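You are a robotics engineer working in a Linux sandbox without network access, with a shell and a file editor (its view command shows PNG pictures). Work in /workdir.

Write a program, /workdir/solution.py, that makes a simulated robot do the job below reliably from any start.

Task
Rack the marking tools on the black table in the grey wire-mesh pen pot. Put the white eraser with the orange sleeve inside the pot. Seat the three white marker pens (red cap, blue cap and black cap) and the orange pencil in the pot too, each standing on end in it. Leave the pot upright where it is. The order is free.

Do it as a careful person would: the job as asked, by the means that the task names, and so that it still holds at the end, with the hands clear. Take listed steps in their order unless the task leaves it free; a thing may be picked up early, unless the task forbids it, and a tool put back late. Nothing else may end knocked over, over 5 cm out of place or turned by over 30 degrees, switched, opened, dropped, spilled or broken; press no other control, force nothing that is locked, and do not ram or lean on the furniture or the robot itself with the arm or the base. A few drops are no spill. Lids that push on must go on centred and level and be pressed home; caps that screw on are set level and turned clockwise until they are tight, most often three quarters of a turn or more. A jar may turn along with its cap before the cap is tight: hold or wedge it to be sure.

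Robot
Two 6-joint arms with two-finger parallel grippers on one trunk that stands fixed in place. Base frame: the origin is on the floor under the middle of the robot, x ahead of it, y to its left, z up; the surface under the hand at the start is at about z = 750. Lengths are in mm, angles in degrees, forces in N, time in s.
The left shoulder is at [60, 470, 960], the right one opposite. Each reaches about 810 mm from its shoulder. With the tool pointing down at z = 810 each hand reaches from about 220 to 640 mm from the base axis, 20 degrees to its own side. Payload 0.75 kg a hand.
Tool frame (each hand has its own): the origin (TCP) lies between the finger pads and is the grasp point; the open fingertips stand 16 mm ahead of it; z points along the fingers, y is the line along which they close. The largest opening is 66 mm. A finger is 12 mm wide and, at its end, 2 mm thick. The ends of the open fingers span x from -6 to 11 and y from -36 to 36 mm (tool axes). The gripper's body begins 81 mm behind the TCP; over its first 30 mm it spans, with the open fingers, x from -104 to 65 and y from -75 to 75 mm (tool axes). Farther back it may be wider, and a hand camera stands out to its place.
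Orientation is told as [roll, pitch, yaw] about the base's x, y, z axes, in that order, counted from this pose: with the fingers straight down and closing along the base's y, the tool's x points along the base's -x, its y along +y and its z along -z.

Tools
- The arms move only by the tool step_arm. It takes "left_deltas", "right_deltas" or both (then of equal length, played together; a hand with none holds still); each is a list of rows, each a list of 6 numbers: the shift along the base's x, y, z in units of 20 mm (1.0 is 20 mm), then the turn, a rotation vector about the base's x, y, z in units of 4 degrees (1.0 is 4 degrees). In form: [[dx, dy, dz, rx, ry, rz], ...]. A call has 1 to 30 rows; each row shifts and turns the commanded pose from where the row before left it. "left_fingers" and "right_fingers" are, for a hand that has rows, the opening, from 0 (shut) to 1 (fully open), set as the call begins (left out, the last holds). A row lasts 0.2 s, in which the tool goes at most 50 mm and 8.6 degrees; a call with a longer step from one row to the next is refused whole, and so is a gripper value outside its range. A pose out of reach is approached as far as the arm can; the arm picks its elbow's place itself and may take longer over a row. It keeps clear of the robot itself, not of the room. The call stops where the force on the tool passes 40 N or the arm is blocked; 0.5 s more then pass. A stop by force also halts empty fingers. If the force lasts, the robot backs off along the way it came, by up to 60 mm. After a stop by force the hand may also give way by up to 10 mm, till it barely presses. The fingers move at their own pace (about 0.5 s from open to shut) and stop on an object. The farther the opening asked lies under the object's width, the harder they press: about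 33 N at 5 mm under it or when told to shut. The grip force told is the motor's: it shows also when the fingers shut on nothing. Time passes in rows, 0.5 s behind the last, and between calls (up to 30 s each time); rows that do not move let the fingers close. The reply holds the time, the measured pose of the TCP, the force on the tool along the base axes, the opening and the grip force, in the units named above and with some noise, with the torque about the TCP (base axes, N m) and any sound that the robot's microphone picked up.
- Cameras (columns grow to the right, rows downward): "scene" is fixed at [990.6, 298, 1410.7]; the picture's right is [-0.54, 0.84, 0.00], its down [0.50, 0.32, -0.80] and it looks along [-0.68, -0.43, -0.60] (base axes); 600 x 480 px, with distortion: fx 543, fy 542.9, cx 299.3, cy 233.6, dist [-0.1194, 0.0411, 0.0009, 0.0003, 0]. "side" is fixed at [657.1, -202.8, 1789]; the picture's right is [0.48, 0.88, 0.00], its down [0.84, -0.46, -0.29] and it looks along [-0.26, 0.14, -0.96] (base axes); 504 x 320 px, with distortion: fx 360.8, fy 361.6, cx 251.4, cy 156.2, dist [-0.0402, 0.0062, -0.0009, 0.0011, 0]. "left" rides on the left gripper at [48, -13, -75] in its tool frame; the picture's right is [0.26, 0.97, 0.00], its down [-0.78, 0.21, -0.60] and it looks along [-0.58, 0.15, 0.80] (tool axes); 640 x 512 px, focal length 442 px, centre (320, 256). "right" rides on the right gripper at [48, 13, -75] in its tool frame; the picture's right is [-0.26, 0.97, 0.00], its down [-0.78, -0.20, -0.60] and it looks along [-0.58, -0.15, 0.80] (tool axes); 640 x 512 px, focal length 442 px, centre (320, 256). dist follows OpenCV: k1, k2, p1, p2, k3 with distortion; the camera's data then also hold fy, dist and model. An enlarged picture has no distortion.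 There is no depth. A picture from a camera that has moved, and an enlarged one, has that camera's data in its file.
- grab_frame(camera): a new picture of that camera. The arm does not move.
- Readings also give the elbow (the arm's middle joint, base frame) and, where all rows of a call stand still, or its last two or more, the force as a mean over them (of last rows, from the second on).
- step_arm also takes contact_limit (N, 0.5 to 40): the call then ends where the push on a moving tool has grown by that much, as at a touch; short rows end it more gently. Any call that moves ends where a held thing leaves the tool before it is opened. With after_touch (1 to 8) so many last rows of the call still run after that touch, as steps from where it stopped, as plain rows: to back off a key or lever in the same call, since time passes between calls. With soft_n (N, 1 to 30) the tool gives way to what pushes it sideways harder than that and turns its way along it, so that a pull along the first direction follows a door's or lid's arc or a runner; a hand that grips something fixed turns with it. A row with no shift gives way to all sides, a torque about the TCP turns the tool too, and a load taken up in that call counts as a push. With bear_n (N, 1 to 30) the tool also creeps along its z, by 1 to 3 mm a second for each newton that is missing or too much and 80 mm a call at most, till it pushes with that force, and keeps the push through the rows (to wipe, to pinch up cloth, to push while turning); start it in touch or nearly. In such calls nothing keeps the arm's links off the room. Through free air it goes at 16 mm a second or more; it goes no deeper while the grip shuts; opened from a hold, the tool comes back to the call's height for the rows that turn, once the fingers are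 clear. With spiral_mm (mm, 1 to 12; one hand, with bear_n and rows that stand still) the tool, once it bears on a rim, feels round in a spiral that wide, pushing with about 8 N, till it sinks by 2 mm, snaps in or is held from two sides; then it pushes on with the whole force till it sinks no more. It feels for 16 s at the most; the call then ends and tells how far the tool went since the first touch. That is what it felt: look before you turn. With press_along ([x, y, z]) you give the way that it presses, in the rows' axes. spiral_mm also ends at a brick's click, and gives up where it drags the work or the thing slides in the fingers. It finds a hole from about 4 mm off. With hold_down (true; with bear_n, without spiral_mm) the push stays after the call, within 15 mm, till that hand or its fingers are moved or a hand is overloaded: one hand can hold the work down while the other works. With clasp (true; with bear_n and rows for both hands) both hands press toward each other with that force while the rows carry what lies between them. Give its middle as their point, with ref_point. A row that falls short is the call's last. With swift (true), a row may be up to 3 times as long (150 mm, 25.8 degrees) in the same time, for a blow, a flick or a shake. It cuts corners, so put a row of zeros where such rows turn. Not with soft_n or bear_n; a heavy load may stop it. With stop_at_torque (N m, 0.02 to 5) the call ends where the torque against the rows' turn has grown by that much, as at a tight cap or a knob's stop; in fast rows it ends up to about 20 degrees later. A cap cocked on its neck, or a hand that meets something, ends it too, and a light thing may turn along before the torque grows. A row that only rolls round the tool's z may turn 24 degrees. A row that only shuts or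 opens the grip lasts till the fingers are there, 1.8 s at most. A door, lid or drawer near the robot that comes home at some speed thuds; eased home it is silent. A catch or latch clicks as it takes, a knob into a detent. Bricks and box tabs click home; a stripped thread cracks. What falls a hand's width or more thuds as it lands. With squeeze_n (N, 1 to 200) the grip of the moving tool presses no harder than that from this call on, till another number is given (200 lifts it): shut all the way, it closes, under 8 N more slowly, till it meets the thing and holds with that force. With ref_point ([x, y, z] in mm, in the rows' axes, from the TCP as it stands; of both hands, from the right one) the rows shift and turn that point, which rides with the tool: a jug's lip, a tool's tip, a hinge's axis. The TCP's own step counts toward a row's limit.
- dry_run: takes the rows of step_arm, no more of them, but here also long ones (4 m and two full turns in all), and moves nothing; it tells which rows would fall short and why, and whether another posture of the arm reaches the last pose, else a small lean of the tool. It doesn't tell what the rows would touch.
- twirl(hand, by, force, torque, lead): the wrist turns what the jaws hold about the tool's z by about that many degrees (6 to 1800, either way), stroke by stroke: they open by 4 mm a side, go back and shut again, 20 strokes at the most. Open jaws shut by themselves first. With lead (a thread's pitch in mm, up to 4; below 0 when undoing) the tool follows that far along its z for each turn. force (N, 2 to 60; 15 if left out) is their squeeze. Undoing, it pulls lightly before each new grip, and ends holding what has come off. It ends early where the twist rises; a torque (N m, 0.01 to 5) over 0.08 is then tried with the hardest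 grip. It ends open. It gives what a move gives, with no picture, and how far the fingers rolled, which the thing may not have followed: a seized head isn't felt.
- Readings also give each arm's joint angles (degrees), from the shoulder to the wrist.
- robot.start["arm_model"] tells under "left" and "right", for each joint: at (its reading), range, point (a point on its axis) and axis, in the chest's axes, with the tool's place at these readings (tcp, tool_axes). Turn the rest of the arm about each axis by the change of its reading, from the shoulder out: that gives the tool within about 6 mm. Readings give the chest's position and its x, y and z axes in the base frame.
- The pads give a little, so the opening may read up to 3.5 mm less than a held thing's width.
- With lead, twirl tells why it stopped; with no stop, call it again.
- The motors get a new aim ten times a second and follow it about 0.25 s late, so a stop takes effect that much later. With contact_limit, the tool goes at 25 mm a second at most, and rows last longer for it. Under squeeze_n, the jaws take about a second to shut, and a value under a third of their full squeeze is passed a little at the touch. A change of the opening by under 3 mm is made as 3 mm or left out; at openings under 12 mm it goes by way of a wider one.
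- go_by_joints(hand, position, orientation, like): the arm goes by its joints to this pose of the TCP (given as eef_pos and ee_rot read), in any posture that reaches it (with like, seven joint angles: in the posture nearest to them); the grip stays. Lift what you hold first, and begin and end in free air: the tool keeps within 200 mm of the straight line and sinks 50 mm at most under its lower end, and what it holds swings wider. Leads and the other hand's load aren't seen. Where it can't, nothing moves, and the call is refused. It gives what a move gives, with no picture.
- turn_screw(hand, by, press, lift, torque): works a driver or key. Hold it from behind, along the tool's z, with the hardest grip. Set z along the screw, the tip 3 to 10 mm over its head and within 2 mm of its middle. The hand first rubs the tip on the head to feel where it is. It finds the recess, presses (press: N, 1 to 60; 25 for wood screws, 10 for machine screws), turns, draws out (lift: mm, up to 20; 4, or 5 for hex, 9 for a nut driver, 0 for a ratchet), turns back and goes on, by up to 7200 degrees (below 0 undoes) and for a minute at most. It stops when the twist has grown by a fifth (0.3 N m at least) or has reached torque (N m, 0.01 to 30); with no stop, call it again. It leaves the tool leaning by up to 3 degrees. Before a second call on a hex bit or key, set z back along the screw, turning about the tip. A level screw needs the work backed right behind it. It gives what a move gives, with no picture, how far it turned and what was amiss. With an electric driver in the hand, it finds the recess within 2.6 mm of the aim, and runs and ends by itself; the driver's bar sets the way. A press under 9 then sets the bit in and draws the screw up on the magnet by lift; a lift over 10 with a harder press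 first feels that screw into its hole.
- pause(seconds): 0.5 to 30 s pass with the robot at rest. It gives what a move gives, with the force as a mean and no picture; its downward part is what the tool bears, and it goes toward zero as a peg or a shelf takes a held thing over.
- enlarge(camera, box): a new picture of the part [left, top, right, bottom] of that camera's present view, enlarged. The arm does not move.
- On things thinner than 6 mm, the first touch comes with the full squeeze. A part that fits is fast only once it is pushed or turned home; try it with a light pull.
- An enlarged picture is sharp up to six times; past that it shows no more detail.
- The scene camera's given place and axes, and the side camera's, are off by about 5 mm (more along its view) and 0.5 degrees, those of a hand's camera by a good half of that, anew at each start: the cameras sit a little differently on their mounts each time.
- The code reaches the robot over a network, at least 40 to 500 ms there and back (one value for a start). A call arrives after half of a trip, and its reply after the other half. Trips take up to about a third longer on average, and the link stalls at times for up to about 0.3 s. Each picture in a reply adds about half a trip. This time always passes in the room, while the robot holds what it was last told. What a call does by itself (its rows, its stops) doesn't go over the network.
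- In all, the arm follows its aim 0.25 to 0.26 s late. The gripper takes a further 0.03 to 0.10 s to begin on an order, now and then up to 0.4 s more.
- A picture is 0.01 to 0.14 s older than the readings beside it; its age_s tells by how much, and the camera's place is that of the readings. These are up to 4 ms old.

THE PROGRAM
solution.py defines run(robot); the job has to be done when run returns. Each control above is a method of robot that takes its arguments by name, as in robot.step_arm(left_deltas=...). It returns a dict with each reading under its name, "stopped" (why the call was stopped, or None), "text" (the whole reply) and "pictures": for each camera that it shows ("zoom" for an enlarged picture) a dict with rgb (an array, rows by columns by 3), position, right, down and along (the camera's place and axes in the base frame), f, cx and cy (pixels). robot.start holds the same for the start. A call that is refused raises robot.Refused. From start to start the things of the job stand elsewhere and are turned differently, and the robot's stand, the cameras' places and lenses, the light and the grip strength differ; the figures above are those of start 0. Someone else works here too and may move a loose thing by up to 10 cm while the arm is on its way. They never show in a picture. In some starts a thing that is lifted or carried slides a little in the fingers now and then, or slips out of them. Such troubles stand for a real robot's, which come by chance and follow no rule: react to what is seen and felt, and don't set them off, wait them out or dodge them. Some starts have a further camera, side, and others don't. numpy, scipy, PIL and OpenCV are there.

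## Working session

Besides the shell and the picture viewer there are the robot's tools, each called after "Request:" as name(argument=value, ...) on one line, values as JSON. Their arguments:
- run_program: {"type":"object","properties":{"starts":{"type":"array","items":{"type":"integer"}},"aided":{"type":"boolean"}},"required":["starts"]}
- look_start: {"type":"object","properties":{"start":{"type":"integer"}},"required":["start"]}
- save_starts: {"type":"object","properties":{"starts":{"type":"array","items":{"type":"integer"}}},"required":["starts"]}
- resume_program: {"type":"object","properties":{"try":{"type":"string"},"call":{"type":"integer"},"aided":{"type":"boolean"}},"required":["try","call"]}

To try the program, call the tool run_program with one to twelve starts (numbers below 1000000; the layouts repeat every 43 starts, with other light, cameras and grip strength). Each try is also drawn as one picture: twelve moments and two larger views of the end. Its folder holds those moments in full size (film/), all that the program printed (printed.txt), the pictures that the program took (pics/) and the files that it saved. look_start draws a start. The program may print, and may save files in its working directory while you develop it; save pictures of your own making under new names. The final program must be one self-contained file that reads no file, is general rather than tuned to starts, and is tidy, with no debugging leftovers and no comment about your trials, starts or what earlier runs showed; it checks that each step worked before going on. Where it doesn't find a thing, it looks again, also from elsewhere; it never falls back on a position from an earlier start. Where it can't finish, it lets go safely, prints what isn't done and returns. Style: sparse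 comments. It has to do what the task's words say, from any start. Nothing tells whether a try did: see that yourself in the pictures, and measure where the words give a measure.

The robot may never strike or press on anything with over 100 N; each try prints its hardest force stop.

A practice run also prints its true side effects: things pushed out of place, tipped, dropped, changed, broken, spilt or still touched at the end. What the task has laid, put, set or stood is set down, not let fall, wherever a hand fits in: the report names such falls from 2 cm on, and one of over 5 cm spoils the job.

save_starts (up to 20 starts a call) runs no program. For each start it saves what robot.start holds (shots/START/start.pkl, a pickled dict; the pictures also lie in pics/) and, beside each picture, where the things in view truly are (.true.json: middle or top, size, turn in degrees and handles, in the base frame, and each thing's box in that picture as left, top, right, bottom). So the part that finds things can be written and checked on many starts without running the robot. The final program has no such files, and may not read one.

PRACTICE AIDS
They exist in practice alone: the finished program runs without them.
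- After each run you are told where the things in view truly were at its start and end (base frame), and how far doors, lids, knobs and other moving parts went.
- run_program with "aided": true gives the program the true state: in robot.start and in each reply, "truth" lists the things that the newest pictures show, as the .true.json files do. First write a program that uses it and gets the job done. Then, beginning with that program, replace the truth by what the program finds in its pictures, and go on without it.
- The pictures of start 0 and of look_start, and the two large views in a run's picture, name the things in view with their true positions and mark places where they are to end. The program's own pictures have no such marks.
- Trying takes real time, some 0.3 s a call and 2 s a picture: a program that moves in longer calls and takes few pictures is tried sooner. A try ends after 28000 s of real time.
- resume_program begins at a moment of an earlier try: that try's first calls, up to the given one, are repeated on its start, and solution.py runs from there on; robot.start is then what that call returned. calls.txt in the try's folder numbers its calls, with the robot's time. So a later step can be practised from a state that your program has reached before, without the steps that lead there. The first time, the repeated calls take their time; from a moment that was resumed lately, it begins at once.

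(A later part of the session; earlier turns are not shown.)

```bash
cd /workdir/dev && ls && wc -l [a-k]_*.py && cat j_job.py
```

```text
a_geom.py
b_view.py
brief.sh
build.sh
c_model.py
cal.pkl
d_search.py
dv.py
e_kin.py
f_belief.py
g_arm.py
h_eyes.py
i_plan.py
j_job.py
kin.py
load.py
meas.py
meas2.py
mont.py
old
p1.py
p2.py
p3.py
p4.py
p5.py
probe_lib.py
sub.py
t1.py
t10.py
t11.py
t12.py
t13.py
t14.py
t15.py
t16.py
t17.py
t18.py
t19.py
t2.py
t20.py
t21.py
t22.py
t23.py
t24.py
t25.py
t26.py
t27.py
t28.py
t29.py
t3.py
t30.py
t31.py
t32.py
t33.py
t34.py
t35.py
t36.py
t37.py
t38.py
t39.py
t4.py
t40.py
t41.py
t42.py
t43.py
t44.py
t45.py
t5.py
t6.py
t7.py
t8.py
t9.py
x1.py
x2.py
x3.py
z_debug.py
    97 a_geom.py
    86 b_view.py
   256 c_model.py
   255 d_search.py
    75 e_kin.py
   132 f_belief.py
   141 g_arm.py
   312 h_eyes.py
   380 i_plan.py
   388 j_job.py
  2122 total


# ---------------------------------------------------------------- the job

ORDER = ["eraser", "red marker", "blue marker", "black marker", "pencil"]
ATTEMPTS = 14
FALLBACKS = {"pot": ("pot", "stand", "lay"), "stand": ("stand", "lay"), "lay": ("lay", "stand")}


def differs(a, b, shift, degrees):
    d = a.minus(b)
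    return norm(d[:3]) > shift or norm(d[3:]) > rad(degrees)


def nearer_hand(point):
    return min(HANDS, key=lambda hand: norm(SHOULDER[hand] - point))


class Job:
    def __init__(self, robot):
        self.robot, self.belief = robot, Belief()
        self.arms = Arms(robot, self.belief)
        self.eyes = Eyes(robot, self.belief, self.arms)
        self.racked, self.unconfirmed, self.last_held = self.eyes.racked, set(), {}
        self.parked = {hand: self.eyes.parking(hand) for hand in HANDS}
        self.calibrated, self.waiting, self.exit, self.goal = set(), set(), {}, {}
        self.failed, self.bumps = ({name: [] for name in TOOLS} for _ in range(2))
        self.relays, self.attempts, self.put_off = (dict.fromkeys(TOOLS, 0) for _ in range(3))

    def held(self, hand):
        return next((name for name, holder in self.belief.holder.items() if holder == hand), None)

    def slipped(self, hand, name):
        return self.arms.opening[hand] < 0.45 * grip_width(name, self.belief.own_pose(name))

    def planner(self, name):
        return Planner(self.eyes, name, self.bumps[name])

    def travel(self, hand, goal, opening=None):
        if goal is None:
            raise Setback(f"the {hand} arm can't get there")
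        arms, name = self.arms, self.held(hand)
        carried = placed(SHAPES[name].balls, self.belief.own_pose(name)) if name else None
        for slowness in (1, 1.5, 2.5, 4):
            lift = route(self.belief, hand, goal, Room(self.belief, [name]), carried)
            stopped = arms.swing(hand, goal, lift, slowness, opening)
            if not stopped or "force" not in stopped:
                break
        if stopped:
            raise Setback(f"the {hand} arm stopped: {stopped}")
        if hand in arms.adrift:
            self.attempt(arms.jump, hand, solve(hand, arms.command[hand]))

    def park(self, *hands):
        for hand in hands:
            if np.abs(self.belief.q[hand] - self.parked[hand]).max() > rad(6):
                self.travel(hand, self.parked[hand])

    def look_at(self, hand, target, azimuth, tilt, distance, **wishes):
        q = viewpoint(self.belief, hand, target, azimuth, rad(tilt), distance, **wishes)
        self.travel(hand, q, FULL_OPENING)

    def use(self, hand):
        """Clears the other arm away; the first time, looks from several sides to learn how this one truly stands."""
        belief = self.belief
        self.park(*(other for other in HANDS if other != hand))
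        if hand in self.calibrated or "pot" not in belief.base:
            return
        handy = SHOULDER[hand] + vec(330, -200 * SIDE[hand], 0)
        near = sorted((name for name in belief.base if name not in self.racked), key=lambda name: norm(belief.pose(name).p - handy))
        target = np.mean([belief.pose(name).p for name in near[:2] + ["pot"]], 0)
        outward = heading(target - SHOULDER[hand])
        for turn, tilt, distance, rolled in ((0, 10, 380, False), (60, 20, 300, False), (-60, 20, 300, False),
                                             (-50, 40, 330, True), (50, 40, 330, True)):
            q = viewpoint(belief, hand, target, outward + rad(turn), rad(tilt), distance, rolled)
            if q is not None:
                self.travel(hand, q)
                self.eyes.observe(self.eyes.view(hand))
        self.calibrated.add(hand)

    def missing(self):
        return [name for name in SHAPES if name not in self.belief.base]

    def survey(self):
        self.park(*HANDS)
        views = [self.eyes.view(camera) for camera in self.eyes.fixed]
        for view in views if self.belief.base else ():
            self.eyes.observe(view)
        self.eyes.discover(views, self.missing())
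        self.eyes.map_table(views[0])
        return views

    def sweep(self, name):
        """Searches the table closer up: with the fixed cameras, then with those of the empty hands."""
        belief, eyes = self.belief, self.eyes
        spots = [vec(x, y, TABLE) for y in (0, 230, -230, 440, -440) for x in (330, 520, 700)]
        for camera in sorted(eyes.fixed, reverse=True):
            for spot in spots:
                view = name not in belief.base and eyes.view(camera, spot, 190)
                if view:
                    eyes.discover([view], self.missing(), spot, 130, 2)
        for spot in sorted(spots, key=lambda spot: spot[1] < 0):
            hand = "left" if spot[1] >= 0 else "right"
            if name not in belief.base and not self.held(hand):
                self.use(hand)
                self.look_at(hand, spot, heading(spot - SHOULDER[hand]), 10, 380)
                eyes.discover([eyes.view(hand)], self.missing(), spot, 220, 4)

    def find(self, name):
        """Looks for a thing on the table and, if it left the fingers near the pot, in there."""
        belief = self.belief
        self.survey()
        last = self.last_held.get(name)
        if name not in belief.base and last and norm((last.p - belief.pose("pot").p)[:2]) < 200:
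            hand = nearer_hand(belief.pose("pot").p)
            self.use(hand)
            self.rack(hand, name, last)
        if name not in belief.base:
            self.sweep(name)
        if name not in belief.base and last and inside(name, last, belief.pose("pot").p, 6):
            belief.put(name, last, LOOSE)
            self.racked.append(name)
            self.unconfirmed.add(name)
        if name not in belief.base:
            self.eyes.ruled_out[name].clear()
            for other in TOOLS if name == "pot" else [name]:
                self.attempts[other] += ATTEMPTS // 4
            raise Setback(f"the {name} can't be found")

    def look_over(self, hand, name, azimuth):
        """Makes sure from above where a thing lies."""
        belief, eyes = self.belief, self.eyes
        self.use(hand)
        for turn, distance in ((0, 240), (60, 320)):
            pose = belief.pose(name)
            self.look_at(hand, pose.p, azimuth + rad(turn), 10, distance, watched=pose(SHAPES[name].balls[::2, :3]))
            if name in eyes.observe(eyes.view(hand), hunt=name):
                eyes.sightings[name].append(belief.pose(name).p)
                return
        eyes.lose(name)
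        raise Setback(f"the {name} isn't where it was")

    def approach(self, name):
        """Chooses a hand and a grasp that still fit after a near look."""
        for _ in range(4):
            planned = self.belief.pose(name)
            hand, grasp = self.planner(name).grasp(self.failed[name], self.relays[name])
            hand = hand or nearer_hand(planned.p)
            self.look_over(hand, name, heading(-grasp.tool(planned).R[:, 0] if grasp else planned.p - SHOULDER[hand]))
            if not differs(self.belief.pose(name), planned, 7, 6):
                if grasp:
                    return hand, grasp
                self.waiting.add(name)
                self.put_off[name] += 1
                if self.put_off[name] % 3 == 0:
                    self.eyes.lose(name, for_good=True)
                raise Setback(f"there is no way to take the {name} now")
        raise Setback(f"the {name} keeps moving")

    def pick(self, hand, grasp):
        belief, arms, name = self.belief, self.arms, grasp.name
        planned = belief.pose(name)

        def tool(height):
            return grasp.tool(belief.pose(name)).moved(height * UP)

        self.travel(hand, belief.joints(hand, tool(60)), grasp.opening)
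        self.exit[hand] = tool(60)
        self.failed[name].append(tool(0))
        for height, within in ((60, 6), (18, 2.5)):
            arms.go(hand, tool(height), within)
            seen = self.eyes.confirm(hand, name)
            if not seen or differs(belief.pose(name), planned, 10, 10):
                if not seen:
                    self.eyes.lose(name)
                raise Setback(f"the {name} isn't where it was")
        arms.go(hand, tool(10), 2.0, pace=5)
        if on_end(planned):
            arms.go(hand, tool(0), 2.5, pace=3)
        else:
            arms.touch_down(hand, tool(0))
        if belief.tool(hand).p[2] > tool(5).p[2]:
            raise Setback(f"the fingers don't get down beside the {name}")
        if not -5 < arms.grip(hand, 0) - grasp.width < 5:
            arms.grip(hand, max(grasp.opening, arms.opening[hand] + 8))
            if sum(norm(other.p - planned.p) < 90 for other in self.failed[name]) >= 3:
                self.failed[name].clear()
                self.eyes.lose(name, for_good=True)
            raise Setback(f"the fingers missed the {name}")
        belief.put(name, squared(name, grasp.grip), HELD, hand)
        self.goal[name] = grasp.goal
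        self.failed[name].pop()
        arms.go(hand, belief.tool(hand).moved(20 * UP), 20, pace=5)
        self.leave(hand)

    def leave(self, hand):
        """Goes back up the way the hand came down."""
        if hand in self.exit:
            self.arms.go(hand, self.exit[hand], 15, pace=8)
            del self.exit[hand]

    def inspect(self, hand, name):
        """Looks at the held thing and its surroundings from all cameras; returns what they confirm."""
        belief = self.belief
        if self.slipped(hand, name):
            raise Setback(f"the {name} has slipped out")
        about, pot = belief.pose(name).p, belief.pose("pot").p
        over_pot = norm((about - pot)[:2]) < 100
        if over_pot:
            belief.loosen("pot", on_table("pot", 0.7, 0))
        views = self.eyes.views(hand, (about + pot + 50 * UP) / 2 if over_pot else about, 140)
        seen = self.eyes.check_grip(views, name)
        for other in self.racked if over_pot else ():
            self.eyes.check_racked(views, other, enough=0.42)
        return seen

    def choose_placing(self, hand, name):
        planner, options = self.planner(name), []
        for goal in FALLBACKS[self.goal[name]]:
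            if goal != "stand" or name == "eraser":
                options.append(planner.placing(hand, self.belief.own_pose(name), goal))
                if options[-1].cost < 9 + self.attempts[name]:
                    break
        best = min(options, key=lambda placing: placing.cost)
        if best.pose is None:
            raise Setback(f"there is no place for the {name}")
        return best

    def deliver(self, hand, name):
        """Takes a held thing to the pot, or to a place on the table from which it is better taken."""
        belief = self.belief
        self.inspect(hand, name)
        for _ in range(4):
            placing, grip, pot = self.choose_placing(hand, name), belief.own_pose(name), belief.pose("pot").p
            top = 60 if placing.goal != "pot" else 120 if name == "eraser" else 150
            contents = {other: belief.pose(other) for other in self.racked}
            self.travel(hand, belief.joints(hand, placing.tool(grip, top)))
            if "pot" not in self.inspect(hand, name) and placing.goal == "pot":
                self.hunt_pot()
            shift = (belief.pose("pot").p - pot) * (1, 1, 0)
            stirred = any(differs(belief.pose(other), pose.moved(shift), 5, 8) for other, pose in contents.items())
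            if norm(shift) < 6 and not stirred and not differs(belief.own_pose(name), grip, 6, 7):
                placing.pose = placing.pose.moved(shift * (placing.goal == "pot"))
                return self.lower(hand, name, placing, top)
        raise Setback(f"the {name} or the pot doesn't keep still")

    def hunt_pot(self):
        for camera in self.eyes.fixed:
            view = self.eyes.view(camera, self.belief.pose("pot").p + 50 * UP, 220)
            if view and self.eyes.observe(view, ["pot"], "pot"):
                return
        self.park(*HANDS)
        if not self.eyes.observe(self.eyes.view("scene"), ["pot"], "pot"):
            self.eyes.discover([self.eyes.view(camera) for camera in self.eyes.fixed], ["pot"])
        raise Setback("the pot wasn't to be seen under the hand")

    def lower(self, hand, name, placing, top):
        belief, arms = self.belief, self.arms

        def tool(height):
            return placing.tool(belief.own_pose(name), height)

        self.exit[hand] = tool(top)
        for height in [h for h in (top - 8, 110, 82, 45, 12) if h < top - 5]:
            foot = foot_of(name, belief.own_pose(name))[0]
            if arms.go(hand, tool(height), 2.0, (foot, PINCH), 8) > 6:
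                self.bumps[name].append((*(belief.tool(hand)(foot) - 5 * UP), 5))
                raise Setback(f"something is in the way of the {name}")
            if height in (110, 45) and placing.goal == "pot":
                belief.loosen(name, HELD / 9)
                if name not in self.eyes.observe(self.eyes.view(hand)):
                    self.inspect(hand, name)
        arms.go(hand, tool(-1.5), 20, pace=3)
        pose = self.last_held[name] = belief.pose(name)
        arms.grip(hand, max(grip_width(name, belief.own_pose(name)) + (5 if name == "eraser" else 8), 15))
        if placing.goal == "pot":
            belief.put(name, pose, LOOSE)
            belief.loosen("pot", on_table("pot", 1.5, 0))
        else:
            self.eyes.lay(name, pose, 4)
            self.relays[name] += placing.goal == "lay"
        arms.go(hand, belief.tool(hand).moved(placing.way * 25), 20, pace=4)
        self.leave(hand)
        if placing.goal == "pot":
            self.rack(hand, name, pose)

    def rack(self, hand, name, pose):
        """Looks into the pot, notes how everything in it stands, and counts this thing as racked if it is there."""
        belief, eyes, seen = self.belief, self.eyes, set()
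        belief.put(name, pose, LOOSE)
        self.racked.append(name)
        try:
            for turn in (0, 70, -70):
                middle = belief.pose("pot").p + 70 * UP
                self.look_at(hand, middle, heading(middle - SHOULDER[hand]) + rad(turn), 15, 260)
                views = eyes.views(hand, middle, 100)
                for view in views:
                    eyes.observe(view, ["pot"])
                seen |= {other for other in self.racked if other not in seen and eyes.check_racked(views, other, other == name)}
                self.unconfirmed -= seen
                if name in seen:
                    break
        finally:
            if name not in seen:
                belief.drop(self.racked.pop())

    def recover(self):
        """Brings the hands back into free air and notes what has been lost."""
        self.belief.loosen("pot", on_table("pot", 2.5, 0))
        for hand in HANDS:
            self.arms.rest(hand)
            name = self.held(hand)
            if name and self.slipped(hand, name):
                self.last_held[name] = self.belief.pose(name)
                self.belief.drop(name)
            self.leave(hand)

    def let_go(self, hand, name):
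        """Lays down a thing that can't be racked."""
        self.goal[name] = "lay"
        for _ in range(2):
            if self.held(hand) and not self.attempt(self.deliver, hand, name):
                self.attempt(self.recover)
        if self.held(hand):
            tool = self.exit[hand] = self.belief.tool(hand)
            lowest = placed(np.vstack([finger_points(20), placed(SHAPES[name].balls, self.belief.own_pose(name))]), tool)
            self.attempt(self.arms.go, hand, tool.moved(UP * (TABLE - (lowest[:, 2] - lowest[:, 3]).min())), 20)
            self.arms.grip(hand, self.arms.opening[hand] + 10)
            self.belief.drop(name)
            self.leave(hand)

    def advance(self, name):
        """One pick and one placing that bring a thing nearer to the pot."""
        for needed in ("pot", name):
            if needed not in self.belief.base:
                self.find(needed)
        if name not in self.racked:
            if not self.belief.holder[name]:
                self.pick(*self.approach(name))
            self.deliver(self.belief.holder[name], name)
            self.waiting.clear()

    def begin(self):
        for hand in HANDS:
            self.attempt(self.arms.jump, hand, self.parked[hand])
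        for view in self.survey():
            self.eyes.observe(view, [name for name in TOOLS if name in self.belief.base])
            self.eyes.remember(view)

    def take_stock(self):
        """With the hands clear, makes sure that nothing counted as racked lies on the table."""
        self.park(*HANDS)
        for name in self.eyes.strays(self.eyes.view("scene")):
            self.racked.remove(name)
            self.belief.drop(name)

    def attempt(self, step, *arguments):
        try:
            step(*arguments)
        except (Setback, self.robot.Refused, ArithmeticError, ValueError, cv2.error) as trouble:
            print(trouble)
            return False
        return True

    def next_thing(self):
        left = [name for name in ORDER if name not in self.racked and self.attempts[name] < ATTEMPTS]
        return min(left, key=lambda name: (not self.belief.holder.get(name), name in self.waiting), default=None)

    def run(self):
        self.attempt(self.begin)
        while self.next_thing():
            name = self.next_thing()
            self.attempts[name] += 1
            if not self.attempt(self.advance, name):
                self.attempt(self.recover)
            if self.belief.holder.get(name) and self.attempts[name] >= ATTEMPTS:
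                self.attempt(self.let_go, self.belief.holder[name], name)
            if not self.next_thing():
                self.attempt(self.take_stock)
        for name in ORDER:
            if name not in self.racked:
                print(f"Not done: the {name} isn't in the pot.")
            elif name in self.unconfirmed:
                print(f"The {name} was let go in the pot, but couldn't be seen there.")


def run(robot):
    Job(robot).run()
```

```bash
cd /workdir/dev && cat h_eyes.py
```

```text
# ---------------------------------------------------------------- looking

ENOUGH = {"pot": 0.2, "eraser": 0.5, "pencil": 0.42, "red marker": 0.42, "blue marker": 0.42, "black marker": 0.33}
FAVOUR = 0.12
HELD = spread(3, 0.5, 3, 1, 4, 1)
LOOSE = spread(3, 3, 2, 4, 4, 4)
FLOOR = TABLE + POT.floor
PINCH = vec(2, 0, 10)


def tinted(view, pose):
    """Whether a marker's barrel has a red or a blue cap at either end."""
    for option in (pose, twin("black marker", pose)):
        cap = strip(view, option, 28, 60, vec(-3, 0, 3))
        if cap is not None:
            r, g, b = cap.mean((0, 1))
            if max(r - max(g, b), b - r) > 0.3 * (cap.mean() + 25):
                return True
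    return False


def runs_on_white(view, name, pose):
    """Whether the white of a marker's barrel goes on over its cap or past its butt."""
    surface = pose.moved(8 * unit(np.cross(pose.R[:, 0], np.cross(view.pose.p - pose.p, pose.R[:, 0]))))
    parts = [strip(view, surface, *x, vec(-4, 0, 4), name) for x in ((-50, 10), (30, 58), (-66.5, -62.5), (-90, -74))]
    barrel, cap, butt, beyond = (math.nan if part is None else np.median(part.min(2)) for part in parts)
    return cap > 0.75 * barrel or butt > 0.75 * barrel and beyond > 0.75 * barrel


def inside(name, pose, pot, margin=0.0):
    balls = placed(SHAPES[name].balls, pose)
    low = balls[balls[:, 2] < TABLE + POT.height]
    return len(low) > 0 and (norm(low[:, :2] - pot[:2], axis=1) + low[:, 3]).max() < POT.inner + margin


def pen_guesses(name, pose, pot):
    """Ways in which a pen may have come to stand in the pot."""
    room, (foot, top) = POT.inner - SHAPES[name].radius, ends(name, pose)
    flips = (1,) if on_end(pose) and inside(name, pose, pot, 6) else (1, -1)
    fine, coarse = (spots[norm(spots, axis=1) < room + 1] for spots in (grid(35, 3.5), grid(32, 8)))
    rim = [room * bearing(a)[:2] for a in np.radians(np.arange(0, 360, 10))]
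    lines = [(a, a) for a in fine] + [((foot - pot)[:2], b) for b in fine] + [(a, b) for a in coarse for b in rim]
    for a, b in lines:
        way = unit(vec(*(b - a), POT.height - POT.floor))
        middle = vec(*(pot[:2] + a), FLOOR + 1) + way * SHAPES[name].length / 2
        for flip in flips:
            yield Pose(middle, rot_of(turn_between(top - foot, way)) @ pose.R @ np.diag([flip, flip, 1]))


def eraser_guesses(pot):
    """Ways in which the eraser may stand, lean or lie in the pot."""
    chance = np.random.default_rng(0)
    for _ in range(4500):
        pitch = chance.choice([0, math.pi / 2, -math.pi / 2, chance.uniform(-1.4, 1.4), chance.uniform(-1.4, 1.4)])
        R = rot_z(chance.uniform(0, 2 * math.pi)) @ rot_y(pitch) @ rot_of((chance.choice([0, 0, math.pi / 2]), 0, 0))
        spot = (POT.inner - 8 - 14 * math.cos(pitch)) * chance.uniform(-1, 1, 2)
        pose = Pose((*(pot[:2] + spot), FLOOR + np.abs(R[2]) @ Eraser.half), R)
        if inside("eraser", pose, pot, -1):
            yield pose


class Eyes:
    def __init__(self, robot, belief, arms):
        self.robot, self.belief, self.arms = robot, belief, arms
        pictures = robot.start["pictures"]
        self.fixed = {camera: View(pictures[camera], camera) for camera in ("scene", "side") if camera in pictures}
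        self.racked, self.facing, self.backgrounds = [], {}, {}
        self.ruled_out, self.sightings = ({name: [] for name in SHAPES} for _ in range(2))
        self.bare = self.clear = None

    def view(self, camera, about=None, reach=0):
        """A new picture, if asked enlarged about a point; None where that point is out of the picture."""
        if about is None:
            picture = self.robot.grab_frame(camera=camera)["pictures"][camera]
        else:
            wide = self.fixed[camera]
            wide.pose = self.belief.camera(wide)
            uv, half = wide.pixels(about), max(reach * wide.scale(about), 20)
            if np.any(uv < 0) or np.any(uv > wide.size):
                return None
            box = np.r_[np.maximum(uv - half, 0), np.minimum(uv + half, wide.size - 1)]
            picture = self.robot.enlarge(camera=camera, box=[int(v) for v in box])["pictures"]["zoom"]
        view = View(picture, camera)
        if camera in HANDS:
            self.belief.arm_at(camera, view.told @ self.belief.mount[camera].inv())
        self.furnish(view)
        if camera in HANDS:
            hide_fingers(view, self.belief.tool(camera), self.arms.opening[camera])
        return view

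    def views(self, hand, about, reach):
        views = [self.view(hand)] + [self.view(camera, about, reach) for camera in self.fixed]
        return [view for view in views if view]

    def furnish(self, *views):
        for view in views:
            view.pose, view.blockers = self.belief.camera(view), self.belief.balls()
            for hand in HANDS:
                if hand != view.camera:
                    gripper = np.vstack([finger_balls(self.arms.opening[hand]), body_balls(hand)])
                    view.blockers[hand] = np.vstack([placed(gripper, self.belief.tool(hand)),
                                                     link_balls(hand, self.belief.q[hand])])

    def parking(self, hand):
        """The resting posture in which an arm hides the least of the table from the fixed cameras."""
        spots = np.array([(x, y, TABLE) for x in range(240, 721, 30) for y in range(-440, 441, 40)])
        options = []
        for waist in np.radians([8, 35, 55]) * SIDE[hand]:
            tool = Pose(SHOULDER[hand] + 220 * bearing(waist) + 30 * UP, pointing(waist, 0))
            q = solve(hand, tool)
            balls = np.vstack([placed(body_balls(hand), tool), link_balls(hand, q)]) + (0, 0, 0, 20)
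            hidden = sum(behind(view.told.p, spots, balls).mean() for view in self.fixed.values())
            options.append((hidden + abs(waist) / 50, q))
        return min(options, key=lambda entry: entry[0])[1]

    def plausible(self, view, name, match, pose):
        if match < ENOUGH[name] or name == "black marker" and tinted(view, pose):
            return False
        if name in CAPS and runs_on_white(view, name, pose):
            return False
        if name == "pot":
            return True
        own = placed(SHAPES[name].balls, pose)
        if any(np.mean(depths(own, balls) > 5) > 0.5 for balls in self.belief.balls([name]).values()):
            return False
        return "pot" not in self.belief.base or norm((pose.p - self.belief.pose("pot").p)[:2]) > 40

    def locate(self, view, name, reach=0):
        """The pose in which the view shows a thing, or None; reach widens the search on the table."""
        expected, cov = self.belief.pose(name), self.belief.doubt(view, name)
        sigma = math.sqrt(np.linalg.eigvalsh(cov[:3, :3])[-1])
        if not reach and Trace(view, name, expected).in_sight() < (0.3 if sigma < 8 else 0.15):
            return None
        fixed_in_place, options = self.belief.holder[name] or name in self.racked, []
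        leeway = 2 * cov + spread(1, 1, 0.5, 0.3, 0.3, 0.5)
        if fixed_in_place or sigma < 8:
            pose = refine([view], name, expected, leeway, 2 * sigma + 2)
            options.append((Trace(view, name, pose).match(), pose))
        if fixed_in_place:
            return options[0][1] if options[0][0] > 0.33 else None
        if on_end(expected):
            if not options or options[0][0] < 0.35:
                shifts = sorted(grid(min(3 * sigma + 6, 45), 3), key=norm)
                options = [pursue([view], name, [expected.moved((*shift, 0)) for shift in shifts], spread(3, 3, 2, 1, 1, 4))]
            if options[0][0] > (0.35 if sigma < 8 else 0.45):
                return options[0][1]
        if options and options[0][0] > ENOUGH[name] + 0.25:
            return options[0][1]
        doubt = min(math.sqrt(cov[2, 2]), 8)
        if options:
            options = [(match + FAVOUR, pose) for match, pose in options]
            match, pose = slide(view, name, expected, doubt)
            options.append((match + FAVOUR / 2, pose))
        options += search(view, [name], expected.p, min(3 * sigma + 12, 90) + reach, doubt, 2)[name]
        options = [(match, pose) for match, pose in options if self.plausible(view, name, match, pose)]
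        return max(options, key=lambda entry: entry[0])[1] if options else None

    def turn_about(self, view, name, pose):
        """Weighs up which way round the pencil or the black marker lies, and returns its pose in the view."""
        known = self.belief.pose(name)
        if pose.R[:, 0] @ known.R[:, 0] < 0:
            pose = twin(name, pose)
        evidence = right_way_round(view, name, pose) * min(view.scale(pose.p), 1.5)
        self.facing[name] = self.facing.get(name, 0) + float(np.clip(evidence, -3, 3))
        if self.facing[name] < 0:
            self.facing[name] *= -1
            self.belief.put(name, twin(name, known), on_table(name, 30, 15))
            pose = twin(name, pose)
        return settle(view, name, pose, 2)[1]

    def has_moved(self, view, name, pose):
        cov = self.belief.doubt(view, name)
        floor = 1.5 + 0.3 * math.sqrt(np.diag(cov)[:3].max())
        k = [0, 1] if name == "pot" else [0, 1, 5]
        miss = pose.minus(self.belief.pose(name))
        strain = miss[k] @ np.linalg.solve((cov + spread(floor, floor, 0, 0, 0, 2))[np.ix_(k, k)], miss[k])
        return strain > 16 or name == "eraser" and norm(miss[3:5]) > 0.7

    def lay(self, name, pose, reach=40):
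        if name == "pot" and name in self.belief.base:
            shift = (pose.p - self.belief.pose(name).p) * (1, 1, 0)
            for other in self.racked:
                self.belief.put(other, self.belief.pose(other).moved(shift), LOOSE)
        self.belief.put(name, resting(name, pose), on_table(name, reach, reach / 2))

    def observe(self, view, names=None, hunt=None):
        """Learns from a view and returns the things that it confirms; the small eraser is sought once the others are known."""
        belief, found = self.belief, {}
        names = names or [name for name in belief.base if name not in self.racked]
        if "eraser" in names and len(names) > 1 and not belief.holder["eraser"]:
            return self.observe(view, [name for name in names if name != "eraser"], hunt) | self.observe(view, ["eraser"], hunt)
        self.furnish(view)
        for name in names:
            pose = self.locate(view, name, 120 if name == hunt else 0)
            if pose is None:
                continue
            if not belief.holder[name] and name not in self.racked:
                if name in ("pencil", "black marker"):
                    pose = self.turn_about(view, name, pose)
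                if self.has_moved(view, name, pose):
                    self.lay(name, pose)
            found[name] = pose
        if not found or belief.learn(view, found):
            return set(found)
        for left_out in found if len(found) > 1 else ():
            rest = {name: pose for name, pose in found.items() if name != left_out}
            if belief.learn(view, rest, 25):
                return set(rest)
        return set()

    def shapes(self, names):
        return [placed(SHAPES[name].balls, self.belief.pose(name)) for name in names]

    def remember(self, view):
        self.backgrounds[view.camera] = view.without(self.shapes(self.belief.base))

    def mistaken(self, view, name, match, pose):
        """Whether a find has been ruled out, or was there already while the real thing lay elsewhere."""
        if any(norm(pose.p - place) < 25 for place in self.ruled_out[name]):
            return True
        background = self.backgrounds.get(view.camera)
        if not background or not self.sightings[name]:
            return False
        background.pose = self.belief.camera(background)
        return Trace(background, name, pose).match() > 0.6 * match

    def candidates(self, view, names, *area):
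        """For each name, the places where the view shows such a thing, apart from the things already known."""
        view = view.without(self.shapes(name for name in self.belief.base if name != "pot" or self.racked))
        return {name: [(match, pose) for match, pose in options
                       if self.plausible(view, name, match, pose) and not self.mistaken(view, name, match, pose)]
                for name, options in search(view, names, *area).items()}

    def discover(self, views, names, *area):
        """Searches views for things whose places aren't known; last for those that others are easily taken for."""
        found = {}
        for late in (False, True):
            group = [name for name in names if (name in ("eraser", "black marker")) == late]
            finds = [(*options[0], view, name) for view in views
                     for name, options in self.candidates(view, group, *area).items() if options]
            for _, pose, view, name in sorted(finds, key=lambda find: -find[0]):
                if name not in found:
                    found[name], self.facing[name] = (view, pose), 0.3
                    self.lay(name, pose)
        for view in views:
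            own = {name: pose for name, (source, pose) in found.items() if source is view}
            if own:
                self.belief.learn(view, own)

    def strays(self, view):
        """The things counted as racked that this view shows on the table."""
        return [name for name, options in self.candidates(view, self.racked).items()
                if options and options[0][0] > ENOUGH[name] + 0.1]

    def lose(self, name, for_good=False):
        """Forgets a thing's place, and shuns it if told to or if the thing was never seen there from near."""
        place = self.belief.pose(name).p
        if for_good:
            self.sightings[name].clear()
        if all(norm(place - other) > 25 for other in self.sightings[name]):
            self.ruled_out[name].append(place)
        self.belief.drop(name)

    def map_table(self, view):
        bare, littered = clutter_of(view, self.shapes(self.belief.base))
        self.bare, self.clear = Margin(bare), Margin(~littered)

    def confirm(self, hand, name):
        """False if a camera has the thing's place in sight, yet none finds it there."""
        in_sight = False
        for camera in [hand, *self.fixed]:
            view = self.view(camera, None if camera == hand else self.belief.pose(name).p, 120)
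            if view and name in self.observe(view):
                return True
            in_sight |= bool(view) and Trace(view, name, self.belief.pose(name)).in_sight() > 0.4
        return not in_sight

    def check_grip(self, views, name):
        """Finds how a held thing sits in the fingers, however it may have slid; returns all that the views confirm."""
        belief = self.belief
        hand = belief.holder[name]
        tool, grip = belief.tool(hand), belief.own_pose(name)
        guesses = [grip] + [Pose(PINCH, rot_y(a)) @ Pose(-PINCH) @ grip @ Pose((slide, 0, 0))
                            for a in np.radians(np.arange(-44, 45, 2)) for slide in range(-24, 25, 6)]
        guesses = [tool @ guess for guess in guesses if abs(guess.inv()(PINCH)[0]) < SHAPES[name].length / 2 + 4]
        axes = np.kron(np.eye(2), tool.R)
        self.furnish(*views)
        score, pose = pursue(views, name, guesses or [tool @ grip], axes @ (HELD + spread(0, 1, 0, 0, 0, 0)) @ axes.T)
        if score > 0.28:
            belief.put(name, squared(name, tool.inv() @ pose), HELD, hand)
        return set().union(*(self.observe(view) for view in views))

    def check_racked(self, views, name, thorough=False, enough=0.25):
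        """Finds how a thing stands in the pot; False if it isn't seen there."""
        belief = self.belief
        pose, pot = belief.pose(name), belief.pose("pot").p
        others = np.vstack([balls for other, balls in belief.balls([name]).items() if other in self.racked] + [[(0, 0, 0, 1)]])

        def allowed(option):
            return inside(name, option, pot, 4) and depths(placed(SHAPES[name].balls, option), others).max() < 6

        self.furnish(*views)
        score, found = pursue(views, name, [pose], LOOSE, allowed)
        if thorough or score < 0.4:
            guesses = eraser_guesses(pot) if name == "eraser" else pen_guesses(name, pose, pot)
            score, found = pursue(views, name, [pose] + [guess for guess in guesses if allowed(guess)], LOOSE, allowed)
        if score < enough:
            return False
        belief.put(name, found, spread(1.5, 1.5, 1.5, 2, 2, 2))
        return True
```

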